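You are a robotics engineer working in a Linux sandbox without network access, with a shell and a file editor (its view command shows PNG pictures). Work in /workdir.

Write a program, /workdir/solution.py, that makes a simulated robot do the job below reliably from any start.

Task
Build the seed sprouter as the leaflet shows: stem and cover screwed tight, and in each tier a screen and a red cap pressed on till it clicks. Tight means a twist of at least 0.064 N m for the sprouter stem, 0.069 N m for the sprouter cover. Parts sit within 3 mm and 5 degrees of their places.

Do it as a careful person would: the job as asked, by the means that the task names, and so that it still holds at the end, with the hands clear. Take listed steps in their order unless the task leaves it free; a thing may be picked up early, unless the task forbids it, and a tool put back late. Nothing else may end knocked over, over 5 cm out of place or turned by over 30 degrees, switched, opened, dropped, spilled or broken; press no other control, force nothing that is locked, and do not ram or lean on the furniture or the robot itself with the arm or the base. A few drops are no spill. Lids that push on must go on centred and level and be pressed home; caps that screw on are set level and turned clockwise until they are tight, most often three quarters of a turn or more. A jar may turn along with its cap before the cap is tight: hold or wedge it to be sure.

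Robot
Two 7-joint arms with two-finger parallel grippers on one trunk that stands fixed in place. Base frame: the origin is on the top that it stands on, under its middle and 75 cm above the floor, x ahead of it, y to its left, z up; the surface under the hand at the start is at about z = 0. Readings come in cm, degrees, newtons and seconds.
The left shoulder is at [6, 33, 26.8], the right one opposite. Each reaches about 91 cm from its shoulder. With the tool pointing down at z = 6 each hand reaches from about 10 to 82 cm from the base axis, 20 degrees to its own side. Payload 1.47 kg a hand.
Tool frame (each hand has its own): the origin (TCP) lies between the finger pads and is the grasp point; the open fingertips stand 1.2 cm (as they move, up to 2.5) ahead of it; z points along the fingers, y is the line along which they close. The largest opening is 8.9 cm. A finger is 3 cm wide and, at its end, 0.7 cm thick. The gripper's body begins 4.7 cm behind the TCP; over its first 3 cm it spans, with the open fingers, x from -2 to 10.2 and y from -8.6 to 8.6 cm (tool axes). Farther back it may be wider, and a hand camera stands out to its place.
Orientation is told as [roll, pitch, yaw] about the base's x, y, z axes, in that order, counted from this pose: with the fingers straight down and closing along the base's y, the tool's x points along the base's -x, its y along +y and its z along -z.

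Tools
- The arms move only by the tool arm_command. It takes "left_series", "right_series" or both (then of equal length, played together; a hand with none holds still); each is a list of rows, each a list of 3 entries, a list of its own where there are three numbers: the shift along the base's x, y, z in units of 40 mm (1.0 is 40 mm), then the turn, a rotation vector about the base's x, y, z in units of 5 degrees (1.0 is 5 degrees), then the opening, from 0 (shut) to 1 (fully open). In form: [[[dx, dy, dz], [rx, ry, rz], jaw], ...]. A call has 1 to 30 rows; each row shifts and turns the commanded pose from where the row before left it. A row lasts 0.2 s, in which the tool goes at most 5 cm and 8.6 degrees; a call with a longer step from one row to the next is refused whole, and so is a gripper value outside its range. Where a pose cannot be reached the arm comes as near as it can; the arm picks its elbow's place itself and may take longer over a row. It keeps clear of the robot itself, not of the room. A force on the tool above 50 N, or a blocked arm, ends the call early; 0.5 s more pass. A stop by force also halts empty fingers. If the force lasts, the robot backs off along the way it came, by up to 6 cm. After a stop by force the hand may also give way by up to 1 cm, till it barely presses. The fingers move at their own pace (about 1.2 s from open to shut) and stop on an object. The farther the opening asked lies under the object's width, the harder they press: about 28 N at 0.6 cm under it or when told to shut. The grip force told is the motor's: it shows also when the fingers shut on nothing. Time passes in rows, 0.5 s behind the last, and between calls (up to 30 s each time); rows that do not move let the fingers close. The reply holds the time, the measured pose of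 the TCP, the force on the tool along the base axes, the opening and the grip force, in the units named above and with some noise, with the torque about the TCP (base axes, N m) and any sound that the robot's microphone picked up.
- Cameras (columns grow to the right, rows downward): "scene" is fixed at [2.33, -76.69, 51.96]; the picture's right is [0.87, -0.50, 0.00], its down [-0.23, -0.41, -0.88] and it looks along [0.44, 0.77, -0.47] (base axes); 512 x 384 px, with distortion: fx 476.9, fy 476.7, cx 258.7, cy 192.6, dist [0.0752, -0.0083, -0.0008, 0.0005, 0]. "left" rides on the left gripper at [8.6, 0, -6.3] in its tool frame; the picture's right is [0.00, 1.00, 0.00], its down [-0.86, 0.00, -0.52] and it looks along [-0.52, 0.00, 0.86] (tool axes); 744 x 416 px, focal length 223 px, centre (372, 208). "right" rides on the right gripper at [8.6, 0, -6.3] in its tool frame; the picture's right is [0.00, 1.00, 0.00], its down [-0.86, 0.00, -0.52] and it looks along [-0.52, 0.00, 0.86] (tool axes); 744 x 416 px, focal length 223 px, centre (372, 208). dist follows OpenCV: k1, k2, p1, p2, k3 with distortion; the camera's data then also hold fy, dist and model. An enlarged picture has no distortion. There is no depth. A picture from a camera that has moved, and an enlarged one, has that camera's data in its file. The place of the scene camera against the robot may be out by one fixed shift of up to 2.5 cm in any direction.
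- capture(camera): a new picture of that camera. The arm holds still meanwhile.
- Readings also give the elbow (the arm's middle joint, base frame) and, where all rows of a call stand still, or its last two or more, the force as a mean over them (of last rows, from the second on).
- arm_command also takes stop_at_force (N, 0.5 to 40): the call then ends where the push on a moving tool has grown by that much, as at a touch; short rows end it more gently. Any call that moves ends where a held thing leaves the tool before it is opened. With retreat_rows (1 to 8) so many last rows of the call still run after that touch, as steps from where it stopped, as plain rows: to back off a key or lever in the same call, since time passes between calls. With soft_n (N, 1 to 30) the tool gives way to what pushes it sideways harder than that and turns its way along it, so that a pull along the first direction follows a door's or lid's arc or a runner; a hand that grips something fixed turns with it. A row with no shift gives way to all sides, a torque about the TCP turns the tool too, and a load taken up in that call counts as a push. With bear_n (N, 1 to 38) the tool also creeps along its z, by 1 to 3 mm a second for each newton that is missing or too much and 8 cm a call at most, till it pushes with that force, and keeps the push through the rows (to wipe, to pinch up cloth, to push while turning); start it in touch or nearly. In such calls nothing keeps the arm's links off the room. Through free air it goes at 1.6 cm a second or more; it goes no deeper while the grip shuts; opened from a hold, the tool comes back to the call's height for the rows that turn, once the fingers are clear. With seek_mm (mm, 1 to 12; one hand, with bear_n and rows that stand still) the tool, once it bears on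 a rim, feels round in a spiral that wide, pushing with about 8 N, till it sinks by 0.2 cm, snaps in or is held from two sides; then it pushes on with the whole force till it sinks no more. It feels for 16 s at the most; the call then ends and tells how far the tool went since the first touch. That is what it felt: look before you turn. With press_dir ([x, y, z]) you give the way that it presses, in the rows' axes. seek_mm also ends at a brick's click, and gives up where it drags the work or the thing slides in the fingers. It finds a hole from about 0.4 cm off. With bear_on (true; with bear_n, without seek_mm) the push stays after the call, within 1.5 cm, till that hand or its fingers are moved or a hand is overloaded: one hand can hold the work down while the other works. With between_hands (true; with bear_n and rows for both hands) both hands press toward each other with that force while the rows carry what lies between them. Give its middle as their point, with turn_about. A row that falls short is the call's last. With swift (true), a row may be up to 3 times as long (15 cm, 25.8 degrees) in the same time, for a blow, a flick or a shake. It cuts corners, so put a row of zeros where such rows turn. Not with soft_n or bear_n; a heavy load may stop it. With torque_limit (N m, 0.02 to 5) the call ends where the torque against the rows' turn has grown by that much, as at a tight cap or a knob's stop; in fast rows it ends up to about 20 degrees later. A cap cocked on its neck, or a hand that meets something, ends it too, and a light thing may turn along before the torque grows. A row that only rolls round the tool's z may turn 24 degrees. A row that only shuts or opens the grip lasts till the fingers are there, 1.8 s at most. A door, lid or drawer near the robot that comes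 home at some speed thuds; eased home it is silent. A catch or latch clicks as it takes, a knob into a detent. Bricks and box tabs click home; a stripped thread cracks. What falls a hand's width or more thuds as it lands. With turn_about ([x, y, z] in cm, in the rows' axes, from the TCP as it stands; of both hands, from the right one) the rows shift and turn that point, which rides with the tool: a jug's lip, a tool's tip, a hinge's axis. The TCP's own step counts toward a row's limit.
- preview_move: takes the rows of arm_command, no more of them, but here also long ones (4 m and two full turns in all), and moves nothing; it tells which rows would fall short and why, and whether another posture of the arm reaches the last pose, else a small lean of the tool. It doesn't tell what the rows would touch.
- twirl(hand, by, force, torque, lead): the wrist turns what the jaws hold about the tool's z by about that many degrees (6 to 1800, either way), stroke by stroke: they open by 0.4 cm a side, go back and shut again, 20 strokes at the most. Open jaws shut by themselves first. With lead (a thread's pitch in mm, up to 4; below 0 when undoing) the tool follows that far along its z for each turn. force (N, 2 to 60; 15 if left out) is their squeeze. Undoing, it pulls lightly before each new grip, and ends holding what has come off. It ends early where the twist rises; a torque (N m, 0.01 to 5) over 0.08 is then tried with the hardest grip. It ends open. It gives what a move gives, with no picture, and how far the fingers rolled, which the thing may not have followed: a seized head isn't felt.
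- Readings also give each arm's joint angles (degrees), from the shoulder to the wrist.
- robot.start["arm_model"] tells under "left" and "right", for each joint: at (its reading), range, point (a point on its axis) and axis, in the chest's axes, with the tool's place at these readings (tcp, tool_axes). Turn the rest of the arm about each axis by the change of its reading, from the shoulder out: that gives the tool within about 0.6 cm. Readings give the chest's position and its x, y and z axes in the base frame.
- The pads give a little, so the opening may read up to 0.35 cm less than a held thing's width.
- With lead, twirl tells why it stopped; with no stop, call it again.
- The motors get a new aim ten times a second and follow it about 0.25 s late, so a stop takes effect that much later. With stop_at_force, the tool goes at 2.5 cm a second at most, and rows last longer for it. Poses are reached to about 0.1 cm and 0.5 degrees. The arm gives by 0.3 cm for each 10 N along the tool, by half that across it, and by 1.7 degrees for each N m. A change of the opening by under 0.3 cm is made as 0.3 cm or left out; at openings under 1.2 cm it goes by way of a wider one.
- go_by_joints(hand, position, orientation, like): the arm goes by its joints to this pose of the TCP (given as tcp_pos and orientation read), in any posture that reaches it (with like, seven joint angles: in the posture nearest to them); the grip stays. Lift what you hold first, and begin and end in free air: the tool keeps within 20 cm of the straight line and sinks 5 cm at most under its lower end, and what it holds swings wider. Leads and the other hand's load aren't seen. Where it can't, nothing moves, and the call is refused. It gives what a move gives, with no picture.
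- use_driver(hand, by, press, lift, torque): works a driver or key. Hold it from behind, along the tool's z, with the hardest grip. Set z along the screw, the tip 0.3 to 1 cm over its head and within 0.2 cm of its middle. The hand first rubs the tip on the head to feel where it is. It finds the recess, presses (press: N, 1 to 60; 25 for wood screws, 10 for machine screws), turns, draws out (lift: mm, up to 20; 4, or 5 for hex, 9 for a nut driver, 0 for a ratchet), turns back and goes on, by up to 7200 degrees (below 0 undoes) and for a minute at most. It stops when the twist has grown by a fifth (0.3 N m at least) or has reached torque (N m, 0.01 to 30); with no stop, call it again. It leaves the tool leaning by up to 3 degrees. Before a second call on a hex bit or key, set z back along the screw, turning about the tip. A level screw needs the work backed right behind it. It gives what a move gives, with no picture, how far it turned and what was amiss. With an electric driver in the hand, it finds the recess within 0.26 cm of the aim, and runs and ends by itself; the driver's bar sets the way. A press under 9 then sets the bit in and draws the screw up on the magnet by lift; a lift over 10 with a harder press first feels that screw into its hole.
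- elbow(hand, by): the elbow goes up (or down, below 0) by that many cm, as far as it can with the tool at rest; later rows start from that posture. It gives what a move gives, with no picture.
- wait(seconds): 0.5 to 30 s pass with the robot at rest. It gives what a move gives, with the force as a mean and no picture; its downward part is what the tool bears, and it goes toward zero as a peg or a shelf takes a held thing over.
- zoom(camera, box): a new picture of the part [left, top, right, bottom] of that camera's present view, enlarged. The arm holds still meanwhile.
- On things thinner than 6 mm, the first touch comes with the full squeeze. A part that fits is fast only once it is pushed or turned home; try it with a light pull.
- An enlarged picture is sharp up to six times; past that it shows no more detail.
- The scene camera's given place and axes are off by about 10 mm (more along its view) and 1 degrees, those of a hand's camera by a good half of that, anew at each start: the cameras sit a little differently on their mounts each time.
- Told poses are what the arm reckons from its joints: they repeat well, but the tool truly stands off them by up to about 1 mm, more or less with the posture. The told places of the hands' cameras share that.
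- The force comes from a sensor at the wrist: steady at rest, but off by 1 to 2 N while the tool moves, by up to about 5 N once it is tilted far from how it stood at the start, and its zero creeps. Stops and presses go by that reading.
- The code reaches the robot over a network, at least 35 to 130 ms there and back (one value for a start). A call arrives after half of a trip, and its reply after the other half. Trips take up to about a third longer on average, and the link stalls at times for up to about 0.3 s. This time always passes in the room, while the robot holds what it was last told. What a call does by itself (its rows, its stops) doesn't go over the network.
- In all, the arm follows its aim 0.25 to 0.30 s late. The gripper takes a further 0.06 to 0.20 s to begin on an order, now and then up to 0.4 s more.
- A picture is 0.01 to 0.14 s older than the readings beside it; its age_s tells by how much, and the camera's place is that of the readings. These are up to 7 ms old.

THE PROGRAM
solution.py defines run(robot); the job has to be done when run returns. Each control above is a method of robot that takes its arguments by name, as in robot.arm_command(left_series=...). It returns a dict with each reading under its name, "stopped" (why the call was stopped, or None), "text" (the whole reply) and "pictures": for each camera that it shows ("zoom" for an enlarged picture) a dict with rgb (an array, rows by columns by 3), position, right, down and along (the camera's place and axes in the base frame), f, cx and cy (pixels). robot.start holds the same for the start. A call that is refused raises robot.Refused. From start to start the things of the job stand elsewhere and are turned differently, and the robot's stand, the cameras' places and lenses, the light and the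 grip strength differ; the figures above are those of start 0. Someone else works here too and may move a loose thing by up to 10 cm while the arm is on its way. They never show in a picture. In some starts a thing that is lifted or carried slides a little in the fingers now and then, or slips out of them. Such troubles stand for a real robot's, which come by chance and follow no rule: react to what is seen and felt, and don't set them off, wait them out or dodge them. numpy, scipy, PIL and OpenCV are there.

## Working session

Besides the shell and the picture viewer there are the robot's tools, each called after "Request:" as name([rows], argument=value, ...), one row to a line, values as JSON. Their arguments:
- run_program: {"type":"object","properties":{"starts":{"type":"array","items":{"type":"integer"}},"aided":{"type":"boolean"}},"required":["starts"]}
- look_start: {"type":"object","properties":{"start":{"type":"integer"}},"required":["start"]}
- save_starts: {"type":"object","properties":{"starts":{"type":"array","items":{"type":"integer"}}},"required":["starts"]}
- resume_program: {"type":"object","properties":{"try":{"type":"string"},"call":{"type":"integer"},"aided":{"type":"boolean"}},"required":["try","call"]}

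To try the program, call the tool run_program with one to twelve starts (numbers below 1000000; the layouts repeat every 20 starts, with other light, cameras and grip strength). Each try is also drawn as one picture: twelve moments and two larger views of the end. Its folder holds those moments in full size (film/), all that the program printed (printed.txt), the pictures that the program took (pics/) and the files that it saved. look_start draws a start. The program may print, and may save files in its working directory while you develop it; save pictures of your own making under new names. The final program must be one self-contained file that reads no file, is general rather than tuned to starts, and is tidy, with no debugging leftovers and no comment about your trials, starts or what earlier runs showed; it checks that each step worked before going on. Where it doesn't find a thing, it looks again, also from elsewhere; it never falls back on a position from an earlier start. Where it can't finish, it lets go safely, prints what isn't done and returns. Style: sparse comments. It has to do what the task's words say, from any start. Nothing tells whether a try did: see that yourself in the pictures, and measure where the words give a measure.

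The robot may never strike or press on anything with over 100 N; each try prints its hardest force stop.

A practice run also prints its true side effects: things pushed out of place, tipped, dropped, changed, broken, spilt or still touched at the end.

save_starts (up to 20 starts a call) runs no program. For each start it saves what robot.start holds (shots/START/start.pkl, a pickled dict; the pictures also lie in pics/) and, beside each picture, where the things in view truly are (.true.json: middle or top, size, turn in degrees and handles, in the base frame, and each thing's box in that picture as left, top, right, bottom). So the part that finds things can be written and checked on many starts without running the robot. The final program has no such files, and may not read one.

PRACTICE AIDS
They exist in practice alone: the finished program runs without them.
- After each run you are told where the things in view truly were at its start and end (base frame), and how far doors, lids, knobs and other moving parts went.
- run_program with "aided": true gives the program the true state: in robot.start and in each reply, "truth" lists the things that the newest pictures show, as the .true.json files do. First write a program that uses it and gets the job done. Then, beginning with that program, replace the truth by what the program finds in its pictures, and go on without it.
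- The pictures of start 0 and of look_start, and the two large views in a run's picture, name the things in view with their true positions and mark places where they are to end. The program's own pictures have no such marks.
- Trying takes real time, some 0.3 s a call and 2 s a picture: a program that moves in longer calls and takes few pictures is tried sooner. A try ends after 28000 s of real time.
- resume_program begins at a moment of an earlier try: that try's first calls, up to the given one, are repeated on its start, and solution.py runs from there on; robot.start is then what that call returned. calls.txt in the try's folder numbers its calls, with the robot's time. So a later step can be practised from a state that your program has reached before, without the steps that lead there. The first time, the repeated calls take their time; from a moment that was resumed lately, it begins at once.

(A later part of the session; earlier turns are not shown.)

```bash
cd /workdir; cut -c1-260 runs/014_start0/dev.txt | sed 's/; the commanded pose now.*//; s/the force on the tool changed by as much as was asked/TOUCH/' | grep -v go_by | head -230
```

```text
  12   23.8 FIT 0 calibrate base v [4] m 0.74 d [-0.07  0.16  0.37] turn 0.2 err [-0.34  0.61 -0.1 ] true [35.0, 0.0, 3.0] yaw -90.0 tilt 0
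  14   26.3 FIT 1 calibrate base v [5] m 0.75 d [-0.21 -0.35 -0.14] turn 0.2 err [-0.48  0.1  -0.61] true [35.0, 0.0, 3.0] yaw -90.0 tilt 0
  16   28.3 FIT 2 calibrate base v [6] m 0.79 d [ 0.14 -0.88 -0.05] turn 1.0 err [-0.11 -0.42 -0.52] true [35.0, 0.0, 3.0] yaw -90.0 tilt 0
  18   32.0 FIT 3 calibrate base v [7] m 0.81 d [ 0.62 -0.93 -0.11] turn 1.1 err [ 0.37 -0.45 -0.58] true [35.0, 0.0, 3.0] yaw -90.0 tilt 0
  20   34.3 FIT 4 calibrate base v [8] m 0.78 d [ 1.07 -0.74  0.31] turn 1.3 err [ 0.79 -0.25 -0.16] true [35.0, 0.0, 3.0] yaw -90.0 tilt 0
  22   37.2 FIT 5 calibrate base v [9] m 0.81 d [ 0.7  -0.07 -0.09] turn 1.1 err [ 0.41  0.41 -0.56] true [35.0, 0.0, 3.0] yaw -90.0 tilt 0
  22   37.2   -> calibrate n 6 mount [-0.54  0.07 -0.57] base [35.12  0.01  0.91] misfit 0.54
  25   43.5 FIT 6 calibrate base v [10] m 0.76 d [-0.07 -0.35  0.37] turn 0.7 err [ 0.05 -0.32  0.38] true [35.0, 0.0, 3.0] yaw -90.0 tilt 0
  27   46.1 FIT 7 calibrate base v [11] m 0.73 d [-0.29 -0.38 -0.01] turn 0.6 err [-0.16 -0.36 -0.  ] true [35.0, 0.0, 3.0] yaw -90.0 tilt 0
  29   48.1 FIT 8 calibrate base v [12] m 0.77 d [-0.47 -0.01  0.03] turn 0.6 err [-0.32 -0.    0.04] true [35.0, 0.0, 3.0] yaw -90.0 tilt 0
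  31   51.7 FIT 9 calibrate base v [13] m 0.77 d [-0.16  0.35  0.01] turn 0.4 err [-0.03  0.35  0.02] true [35.0, 0.0, 3.0] yaw -90.0 tilt 0
  33   54.1 FIT 10 calibrate base v [14] m 0.77 d [0.14 0.21 0.3 ] turn 0.6 err [0.25 0.2  0.31] true [35.0, 0.0, 3.0] yaw -90.0 tilt 0
  35   57.0 FIT 11 calibrate base v [15] m 0.78 d [ 0.4  -0.09  0.02] turn 0.4 err [ 0.5  -0.08  0.03] true [35.0, 0.0, 3.0] yaw -90.0 tilt 0
  35   57.0   -> calibrate n 6 mount [ 0.05 -0.13  0.02] base [35.09 -0.04  0.88] misfit 0.46
  35   57.0 == take_stock
  35   57.0   -> find_parts {'base': [[35.1, -0.0]], 'stem': [[49.6, -0.1]], 'tier': [[47.5, 15.4], [51.3, 33.4], [27.9, 29.8]], 'screen': [[21.7, -18.7], [42.1, -14.3], [48.5, -29.8]], 'cap': [[49.3, -7.7], [21.5, -30.2], [23.0, -10.0]], 'cover': [[32.5, 15.4
  35   57.0 == add stem
  38   71.7 FIT 12 inspect stem v [16] m 0.87 d [0.03 0.   0.04] turn 0.2 err [ 0.14 -0.06  0.02] true [49.5, 0.0, 6.0] yaw -90.0 tilt 0
  38   71.7 == pick right stem
  40   75.7   r arm_c 1  [49.61 -0.02 22.95] [  -0.2    0.3 -180. ] F [0.  0.3 0.1] w 3.4
  41   79.6   r arm_c 5 {'stop_at_force': 7} [49.63 -0.13 15.25] [  -0.2    0.3 -180. ] F [-0.2  0.4  0.1] w 3.4
  42   79.6 FIT 13 pick stem v [17] m 0.83 d [ 0.01  0.02 -0.01] turn 0.1 err [ 0.14 -0.04  0.01] true [49.5, 0.0, 6.0] yaw -90.0 tilt 0
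  43   80.8   r arm_c 2  [49.63 -0.13 15.27] [  -0.2    0.3 -180. ] F [-0.3  0.3  0.4] w 3.4
  44   85.8   r arm_c 22 {'stop_at_force': 7} [49.56 -0.05  8.92] [  -0.2    0.3 -180. ] F [-0.2  0.5  0.2] w 3.4
  45   87.2   r arm_c 1  [49.56 -0.04  8.93] [  -0.2    0.3 -180. ] F [-0.2  0.6  0.2] w 1.4
  46   88.7   r arm_c 5  [49.6  -0.05 11.96] [  -0.2    0.3 -180. ] F [ 0.2  0.3 -0.5] w 1.4
  46   88.7 == insert right
  47   90.5   r arm_c 6  [49.59 -0.05 22.9 ] [   0.1    0.2 -180. ] F [-0.5  0.4 -0.2] w 1.4
  49   96.1   r arm_c 5 {'stop_at_force': 7} [35.12 -0.   15.44] [  0.    0.  138.7] F [-0.2  0.3  0. ] w 1.4
  50   96.1 FIT 14 sight_stack base v [18] m 0.73 d [-0.04  0.    0.02] turn 0.1 err [ 0.08 -0.01 -0.01] true [35.0, 0.0, 3.0] yaw -90.0 tilt 0
  51   97.4   r arm_c 2 {'stop_at_force': 7} [35.13  0.01 15.47] [  0.    0.  138.7] F [-0.2  0.3  0.1] w 1.4
  52   97.4 FIT 15 in_hand stem v [19] m 0.73 d [ 0.04 -0.03  0.13] turn 0.1 err [ 0.08 -0.03 -0.  ] true [35.1, 0.0, 12.6] yaw -131.0 tilt 0
  53   98.5   r arm_c 2  [35.05  0.03 15.34] [  0.    0.  138.7] F [ 0.   0.2 -0.1] w 1.4
  54  103.5   r arm_c 28 {'stop_at_force': 6} [35.03 -0.06 12.21] [  0.    0.  138.7] F [-0.3 -0.1  0.6] w 1.4 >> stopped in row 22 (right hand): TOUCH
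  55  104.9   r arm_c 1  [35.07  0.03 12.18] [  0.    0.  138.7] F [-0.2  0.2  0.4] w 3.37
  55  104.9 == screw_tight right stem
  56  165.0   r twirl 0 {'by': 1800, 'torque': 0.11} [35.02 -0.1  11.97] [ 0.3  0.1 78.3] F [ 0.   0.2 -0.1] w 2.16 >> fingers rolled: 960.0 | strokes: 6
  57  197.2   r twirl 0 {'by': 1800, 'torque': 0.11} [35.05 -0.07 11.83] [   0.    -0.1 -122. ] F [0.1 0.2 0.1] w 2.16 >> fingers rolled: 133.0 | strokes: 4 | stopped: the twist at the wrist rose to the torque asked for
  58  198.7   r arm_c 5  [35.02 -0.03 14.85] [   0.    -0.1 -122. ] F [-0.4  0.3  0. ] w 2.16
  59  200.3   r arm_c 5  [34.98 -0.09 23.04] [   0.    0. -122.] F [0.  0.2 0.1] w 2.16
  61  203.5   r arm_c 1  [34.79 -1.4  22.97] [  -0.1   22.1 -120. ] F [-0.3  0.6  0.3] w 8.84
  62  203.5 FIT 16 add stem v [20] m 0.82 d [ 0.04 -0.02  0.1 ] turn 0.2 err [0.11 0.06 0.09] true [35.0, -0.1, 9.0] yaw -143.0 tilt 0
  62  203.5 == add tier
  65  209.1 FIT 17 inspect tier v [21] m 0.76 d [0.07 0.07 0.03] turn 0.2 err [ 0.12  0.02 -0.06] true [47.5, 15.5, 2.4] yaw -90.0 tilt 0
  65  209.1   -> find_mark tier v 21 dir 180.0
  65  209.1 == pick left tier
  67  213.7   l arm_c 1  [48.56 16.37 22.98] [-0.2 23.8 39.8] F [ 0.  -0.2  0.2] w 3.6
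  68  220.7   l arm_c 9 {'stop_at_force': 7} [48.57 16.37  7.63] [-0.2 23.8 39.8] F [0.2 0.1 0. ] w 3.6
  69  220.7 FIT 18 pick tier v [22] m 0.74 d [-0.04 -0.02  0.01] turn 0.2 err [ 0.08  0.01 -0.05] true [47.5, 15.5, 2.4] yaw -90.0 tilt 0
  69  220.7   -> find_mark tier v 22 dir 180.0
  70  221.9   l arm_c 2  [48.57 16.38  7.64] [-0.2 23.8 39.8] F [0.2 0.1 0.1] w 3.6
  71  224.9   l arm_c 12 {'stop_at_force': 7} [48.56 16.29  4.46] [-0.2 23.8 39.8] F [-0.2 -0.3  0.7] w 3.6
  72  226.2   l arm_c 1  [48.56 16.29  4.46] [-0.2 23.8 39.8] F [ 0.  -0.3  0.6] w 2.39
  73  227.8   l arm_c 5  [48.5  16.38  7.49] [-0.2 23.8 39.8] F [-0.4 -0.3 -0.5] w 2.39
  73  227.8 == insert left
  74  230.0   l arm_c 8  [48.52 16.33 23.03] [-0.2 23.8 39.8] F [-0.2 -0.3 -0.3] w 2.39
  76  233.6   l arm_c 3 {'stop_at_force': 7} [43.71  7.26 19.1 ] [ 0.1 23.9 40. ] F [-0.1  0.1 -0.5] w 2.39
  77  233.6 FIT 19 sight_stack stack v [23] m 0.73 d [ 0.01 -0.09 -0.01] turn 0.2 err [ 0.09  0.   -0.03] true [35.0, -0.1, 3.0] yaw -91.0 tilt 0
  78  238.7   l arm_c 7 {'stop_at_force': 7} [36.04  0.72 19.11] [ 0.1 23.9 40.1] F [-0.1 -0.1 -0.3] w 2.39
  79  238.7 FIT 20 in_hand tier v [24] m 0.62 d [ 0.05 -0.   -0.03] turn 0.1 err [ 0.1  -0.   -0.08] true [35.0, -0.1, 17.1] yaw -90.0 tilt 0
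  79  238.7   -> find_mark tier v 24 dir 179.9
  80  239.9   l arm_c 2  [36.06  0.73 19.12] [ 0.1 23.9 40.1] F [ 0.  -0.2 -0.5] w 2.39
  81  246.5   l arm_c 30 {'stop_at_force': 6} [36.02  0.7  11.64] [ 0.  23.9 40.1] F [-0.4 -0.4 -0.4] w 2.39
  82  250.8   l arm_c 20 {'stop_at_force': 6} [36.06  0.71  7.44] [ 0.  23.9 40. ] F [-0.4  0.4  0.8] w 2.39 >> stopped in row 19 (left hand): TOUCH
  83  252.0   l arm_c 1  [36.06  0.71  7.44] [ 0.  23.9 40. ] F [0.2 0.  0.2] w 3.6
  84  253.6   l arm_c 5  [36.08  0.68 10.41] [ 0.  23.9 40. ] F [ 0.1 -0.3 -0.3] w 3.6
  85  255.6   l arm_c 7  [36.06  0.75 22.98] [ 0.  23.9 40. ] F [-0.2  0.2 -0.2] w 3.6
  87  259.5   l arm_c 1  [34.38  1.22 23.02] [  0.  22. 120.] F [-0.2  0.   0.4] w 8.87
  88  259.5 FIT 21 add tier v [25] m 0.42 d [ 0.06 -0.04 -0.03] turn 0.2 err [ 0.14 -0.03 -0.06] true [35.0, -0.1, 5.4] yaw -90.0 tilt 0
  88  259.5   -> find_mark tier v 25 dir 181.0
  88  259.5 == add screen
  91  265.2 FIT 22 inspect screen v [26] m 0.86 d [ 0.06  0.06 -0.02] turn 0.4 err [0.14 0.03 0.11] true [42.0, -14.3, 2.0] yaw -178.0 tilt 0
  91  265.2   -> find_mark screen v 26 dir 91.9
  91  265.2 == pick right screen
  93  268.6   r arm_c 1  [ 41.67 -15.45  22.98] [   0.5   24.  -113. ] F [-0.6  0.5  0.1] w 4.36
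  94  275.8   r arm_c 10 {'stop_at_force': 7} [ 41.62 -15.52   6.95] [   0.4   24.  -113. ] F [-0.5  0.2  0.1] w 4.36
  95  275.8 FIT 23 pick screen v [27] m 0.83 d [-0.01 -0.05 -0.1 ] turn 0.2 err [ 0.13 -0.02  0.01] true [42.0, -14.3, 2.0] yaw -178.0 tilt 0
  95  275.8   -> find_mark screen v 27 dir 92.0
  96  276.9   r arm_c 2  [ 41.63 -15.56   6.83] [  -0.1   24.1 -113.2] F [-0.5  0.2 -0.1] w 4.36
  97  279.5   r arm_c 10 {'stop_at_force': 7} [ 41.61 -15.52   4.38] [  -0.1   24.1 -113.2] F [-0.6  0.3  0.5] w 4.36
  98  280.9   r arm_c 1  [ 41.61 -15.53   4.38] [  -0.1   24.1 -113.2] F [-0.7  0.5  0.7] w 3.08
  99  282.6   r arm_c 5  [ 41.59 -15.58   7.36] [  -0.1   24.  -113.2] F [-0.4  0.3 -0.2] w 3.08
  99  282.6 == insert right
 100  285.0   r arm_c 8  [ 41.64 -15.59  22.99] [  -0.1   24.1 -113.2] F [-0.8  0.2 -0.2] w 3.08
 102  289.3   r arm_c 3 {'stop_at_force': 7} [45.39 -4.72 19.06] [  0.   23.9 -24.2] F [-0.2  0.5 -0.5] w 3.08
 103  289.3 FIT 24 sight_stack stack v [28] m 0.50 d [0.04 0.01 0.01] turn 0.1 err [ 0.12  0.02 -0.02] true [35.0, -0.1, 3.0] yaw -91.0 tilt 0
 103  289.3   -> find_mark tier v 28 dir 181.0
 104  294.6   r arm_c 6 {'stop_at_force': 7} [36.27 -0.65 19.03] [  0.1  23.9 -24.2] F [-0.2  0.4 -0.5] w 3.08
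 105  294.6 FIT 25 in_hand screen v [29] m 0.88 d [ 0.05  0.01 -0.04] turn 0.2 err [ 0.14 -0.01  0.02] true [35.0, -0.1, 16.6] yaw -89.0 tilt 0
 105  294.6   -> find_mark screen v 29 dir 180.8
 106  295.7   r arm_c 2  [36.28 -0.66 19.03] [  0.1  23.9 -24.2] F [-0.4  0.4 -0.4] w 3.08
 107  302.3   r arm_c 30 {'stop_at_force': 6} [36.3  -0.59 11.53] [  0.   23.9 -24.2] F [-0.3  0.5 -0.6] w 3.08
 108  306.5   r arm_c 19 {'stop_at_force': 6} [36.35 -0.63  7.68] [  0.1  24.  -24.1] F [-0.4  0.5  0.3] w 3.08 >> stopped in row 18 (right hand): TOUCH
 109  308.1   r arm_c 1  [36.36 -0.63  7.67] [  0.1  24.  -24.1] F [-0.3  0.6 -0.4] w 4.39
 110  309.7   r arm_c 5  [36.32 -0.62 10.69] [  0.1  24.  -24.1] F [-0.1  0.4 -0.4] w 4.39
 111  311.5   r arm_c 6  [36.27 -0.69 22.99] [  0.1  24.  -24.2] F [-0.3  0.5 -0.4] w 4.39
 113  315.4   r arm_c 1  [34.85 -1.48 23.04] [   0.1   22.1 -119.8] F [-0.7  0.3  0.4] w 8.87
 114  315.4 FIT 26 add screen v [30] m 0.80 d [0.14 0.01 0.07] turn 0.4 err [0.16 0.01 0.05] true [35.1, -0.1, 5.3] yaw -90.0 tilt 0
 114  315.4 == add cap
 117  319.1   r arm_c 4  [29.19 -7.99 22.97] [ -0.1  21.9 -60.2] F [-0.1  0.2 -0.1] w 8.87
 118  319.1   -> locate_cap v [31, 32] lean 90 dir -178.9 err [ 0.14  0.08 -0.12] true [23.9, -10.0, 0.8] yaw 88.0 tilt 89
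 118  319.1 == pick right cap
 120  325.6   r arm_c 1  [22.71 -9.95 23.04] [   0.1    0.2 -178.9] F [ 0.   0.3 -0.1] w 2.68
 121  333.5   r arm_c 10 {'stop_at_force': 7} [22.72 -9.96  5.53] [   0.1    0.1 -178.9] F [-0.1  0.1  0. ] w 2.68
 122  333.5 FIT 27 pick cap v [33] m 0.51 d [-0.01 -0.04  0.15] turn 0.2 err [0.13 0.05 0.03] true [23.9, -10.0, 0.8] yaw 88.0 tilt 89
 123  334.6   r arm_c 2  [22.73 -9.96  5.69] [   0.1    0.2 -178.9] F [-0.1  0.1 -0.3] w 2.68
 124  337.6   r arm_c 12 {'stop_at_force': 7} [22.71 -9.97  2.72] [   0.1    0.2 -178.9] F [0.1 0.2 0.1] w 2.68
 125  339.0   r arm_c 1  [22.7  -9.98  2.71] [   0.1    0.2 -178.9] F [0.2 0.2 0.1] w 1.57
 126  340.6   r arm_c 5  [ 22.7  -10.04   5.76] [   0.1    0.2 -178.9] F [ 0.   0.5 -0.3] w 1.57
 126  340.6 == put_down right
 127  342.9   r arm_c 8  [ 22.74 -10.02  23.01] [   0.1    0.1 -178.9] F [-0.2  0.2 -0.1] w 1.57
 129  352.8   r arm_c 10 {'stop_at_force': 7} [ 33.49 -14.91   5.09] [  0.1   0.  120.2] F [-0.4  0.   0.1] w 1.57
 130  355.9   r arm_c 17 {'stop_at_force': 4} [ 33.52 -14.88   3.63] [  0.1   0.  120.2] F [0.2 0.3 0.4] w 1.57 >> stopped in row 13 (right hand): TOUCH
 131  357.1   r arm_c 1  [ 33.52 -14.88   3.62] [  0.1   0.  120.2] F [0.2 0.2 0.2] w 2.75
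 132  359.4   r arm_c 9  [ 33.5  -14.88  22.96] [  0.1   0.  120.2] F [-0.4  0.  -0.1] w 2.75
 134  365.5   r arm_c 1  [ 29.61 -17.    22.95] [ -0.1  22.1 -90.1] F [-0.7  0.2  0. ] w 8.84
 136  367.0   r arm_c 4  [ 39.59 -16.97  22.96] [ -0.2  22.1 -90.1] F [-0.5  0.1 -0.1] w 8.84
 137  367.0   -> locate_cap v [34, 35] lean 90 dir 120.3 err [ 0.11  0.07 -0.08] true [34.1, -16.0, 1.7] yaw 28.0 tilt 89
 137  367.0 == pick right cap
 139  373.9   r arm_c 1  [ 35.   -17.31  22.99] [ -0.1   0.1 120. ] F [-0.2  0.   0.1] w 2.65
 140  381.3   r arm_c 10 {'stop_at_force': 7} [ 35.   -17.32   6.54] [ -0.1   0.2 120. ] F [-0.2  0.1  0.1] w 2.65
 141  381.3 FIT 28 pick cap v [36] m 0.62 d [-0.06  0.03  0.04] turn 0.3 err [ 0.05  0.09 -0.05] true [34.1, -16.0, 1.7] yaw 28.0 tilt 89
 142  382.4   r arm_c 2  [ 34.98 -17.33   6.52] [  0.    0.2 120.5] F [-0.1  0.1  0.4] w 2.65
 143  385.4   r arm_c 12 {'stop_at_force': 7} [ 35.   -17.3    3.61] [  0.    0.2 120.5] F [-0.1  0.2  0.1] w 2.65
 144  386.8   r arm_c 1  [ 35.   -17.3    3.61] [  0.    0.2 120.5] F [-0.2  0.   0.2] w 1.48
 145  388.4   r arm_c 5  [ 34.92 -17.3    6.62] [ -0.1   0.1 120.5] F [-0.1  0.   0.1] w 1.48
 145  388.4 == hand_over right
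 146  391.0   r arm_c 8  [ 34.99 -17.33  23.05] [  0.    0.1 120.5] F [0.  0.1 0. ] w 1.48
 148  398.8   r arm_c 8 {'stop_at_force': 7} [49.99 -2.6  10.07] [ -0.1 -45.   90.1] F [-0.6  0.3  0.2] w 1.48
 149  400.4   l arm_c 1  [25.01 54.97 34.98] [ -0.1  -0.1 -90. ] F [-0.1  0.1  0.1] w 2.39
 151  408.8   l arm_c 7 {'stop_at_force': 7} [50.05  3.6  14.11] [  0.2 -45.1 -90.1] F [-0.5 -0.1  0. ] w 2.39
 152  408.8 FIT 29 hand_over cap v [37] m 0.72 d [ 0.02 -0.01  0.03] turn 1.1 err [0.04 0.01 0.07] true [50.0, -0.1, 9.9] yaw -59.0 tilt 44
 153  409.9   l arm_c 2  [50.01  3.56 14.12] [  0.2 -45.1 -90.1] F [-0.6 -0.3 -0.3] w 2.39
 154  415.3   l arm_c 24 {'stop_at_force': 4} [50.06  1.24 11.9 ] [  0.2 -45.1 -90.1] F [-1.1  0.9  1.6] w 2.39
 155  416.5   l arm_c 1  [50.04  1.27 11.93] [  0.1 -45.1 -90. ] F [-1.6  1.   1.4] w 1.6
 156  417.7   r arm_c 1  [49.9  -2.6  10.05] [ -0.1 -44.9  90.1] F [-1.4 -0.9 -1.1] w 2.68
 157  419.3   r arm_c 5  [50.04 -6.82 14.37] [ -0.2 -44.9  90.1] F [-0.6  0.4 -0.3] w 2.68
 158  420.7   r arm_c 4  [ 49.98 -16.78  18.31] [ -0.2 -45.   90. ] F [-0.7  0.  -0.4] w 2.68
 158  420.7 == insert left
 159  421.9   r arm_c 3  [ 49.99 -16.87  22.99] [ -0.2 -44.9  90.1] F [-0.4  0.3 -0.3] w 2.68
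 161  426.2   l arm_c 6  [50.07  1.27 23.17] [  0.2 -45.1 -90.1] F [-0.6 -0.5  0.2] w 1.6
 163  436.6   l arm_c 7 {'stop_at_force': 7} [31.93 -0.08 11.55] [-0.1  0.1  0.9] F [ 0.   0.2 -0.1] w 1.6
 164  436.6 FIT 30 sight_stack stack v [38] m 0.63 d [-0.04 -0.03 -0.02] turn 0.4 err [ 0.09 -0.01 -0.04] true [35.0, -0.1, 3.0] yaw -91.0 tilt 0
 164  436.6   -> find_mark tier v 38 dir 180.4
 165  437.9   l arm_c 2 {'stop_at_force': 7} [31.94 -0.1  11.58] [-0.1  0.   0.4] F [-0.5  0.1  0. ] w 1.6
 166  437.9 FIT 31 in_hand cap v [39] m 0.76 d [-0.01 -0.01  0.2 ] turn 1.4 err [ 0.05 -0.   -0.02] true [31.5, -0.1, 9.2] yaw 23.0 tilt 1
 167  439.0   l arm_c 2  [31.85 -0.15 11.44] [ 0.6 -1.2  0.5] F [ 0.3 -0.2  0.1] w 1.6
 168  444.8   l arm_c 28 {'stop_at_force': 6} [31.91 -0.17  8.05] [ 0.6 -1.2  0.5] F [0.  0.5 0.9] w 1.6 >> stopped in row 26 (left hand): TOUCH
 168  444.8 == click_home left
 169  446.6   l arm_c 6 {'bear_n': 16} [31.88 -0.18  7.92] [ 0.6 -1.1  0.5] F [-4.7  6.6 16.5] w 1.6 >> heard: snap
 170  448.3   l arm_c 6 {'bear_n': 26} [31.98 -0.2   7.7 ] [ 0.5 -1.2  0.5] F [-5.8  9.2 24.8] w 1.57
 171  450.1   l arm_c 6 {'bear_n': 38} [32.12 -0.24  7.07] [ 0.4 -1.2  0.4] F [-8.2 13.7 37.4] w 1.57
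 172  451.7   l arm_c 1  [32.09 -0.26  7.09] [ 0.2 -1.2  0.4] F [-0.3  0.3  0.8] w 2.23
 173  453.3   l arm_c 5  [31.83 -0.13  8.39] [ 0.8 -1.1  0.4] F [-0.1  0.3 -0.2] w 2.23
 173  453.3 TROUBLE add the left arm fell short of its aim
 173  453.3 EXC Traceback (most recent call last):
  File "solution.py", line 1284, in run
    _run(robot)
    ~~~~^^^^^^^
  File "solution.py", line 1202, in run
    job.add(kind)
    ~~~~~~~^^^^^^
  File "solution.py", line 1266, in _w
    r = f(*a, **k)
  File "solution.py", line 1187, in add
    arm = self.install(kind)
  File "solution.py", line 1182, in install
    arm.move(raised(arm.aim, 3), 0.8)
    ~~~~~~~~^^^^^^^^^^^^^^^^^^^^^^^^^
  File "solution.py", line 672, in move
    self.check_arrival()
    ~~~~~~~~~~~~~~~~~~^^
  File "solution.py", line 679, in check_arrival
    raise Trouble(f"the {self.name} arm fell short of its aim")
<run_path>.Trouble: the left arm fell short of its aim
```

```bash
cd /workdir; ls -la --time-style=full-iso runs/014_start0 | cut -c25-; ls -la --time-style=full-iso runs/014_start0/pics | sed -n '4,6p;$p' | cut -c25-; ls -la --time-style=full-iso runs/010_start*/log.pkl | cut -c25-
```

```text
t     4096 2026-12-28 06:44:59.958161112 +0000 .
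t     4096 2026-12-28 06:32:09.614132957 +0000 ..
t     3737 1970-01-01 00:00:00.000000000 +0000 calls.txt
t    22386 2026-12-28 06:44:44.746160556 +0000 dev.txt
t     4096 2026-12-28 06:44:59.934161112 +0000 film
t  1659876 1970-01-01 00:00:00.000000000 +0000 film.png
t 14859674 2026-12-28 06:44:44.754160557 +0000 log.pkl
t     4096 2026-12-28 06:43:42.452616519 +0000 pics
t      334 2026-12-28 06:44:44.746160556 +0000 printed.txt
t    57614 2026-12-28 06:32:09.618198076 +0000 solution.py
    190 1970-01-01 00:00:00.000000000 +0000 000_left.json
 418677 1970-01-01 00:00:00.000000000 +0000 000_left.png
    191 1970-01-01 00:00:00.000000000 +0000 000_right.json
 350661 1970-01-01 00:00:00.000000000 +0000 197_zoom.png
 28862031 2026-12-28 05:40:50.794020429 +0000 runs/010_start0/log.pkl
 28861383 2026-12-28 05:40:45.042020218 +0000 runs/010_start11/log.pkl
 28860817 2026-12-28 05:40:23.538019432 +0000 runs/010_start12/log.pkl
 28862162 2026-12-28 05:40:31.078019708 +0000 runs/010_start13/log.pkl
 28862597 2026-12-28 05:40:14.958019119 +0000 runs/010_start16/log.pkl
 28861531 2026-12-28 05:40:16.226019165 +0000 runs/010_start17/log.pkl
 28862449 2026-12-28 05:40:37.042019926 +0000 runs/010_start2/log.pkl
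 28861939 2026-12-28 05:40:16.726019183 +0000 runs/010_start4/log.pkl
 28862273 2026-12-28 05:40:38.870019993 +0000 runs/010_start6/log.pkl
 28862449 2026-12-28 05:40:39.706020023 +0000 runs/010_start7/log.pkl
 28862886 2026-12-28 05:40:29.134019637 +0000 runs/010_start8/log.pkl
 28861527 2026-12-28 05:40:57.226020664 +0000 runs/010_start9/log.pkl
```

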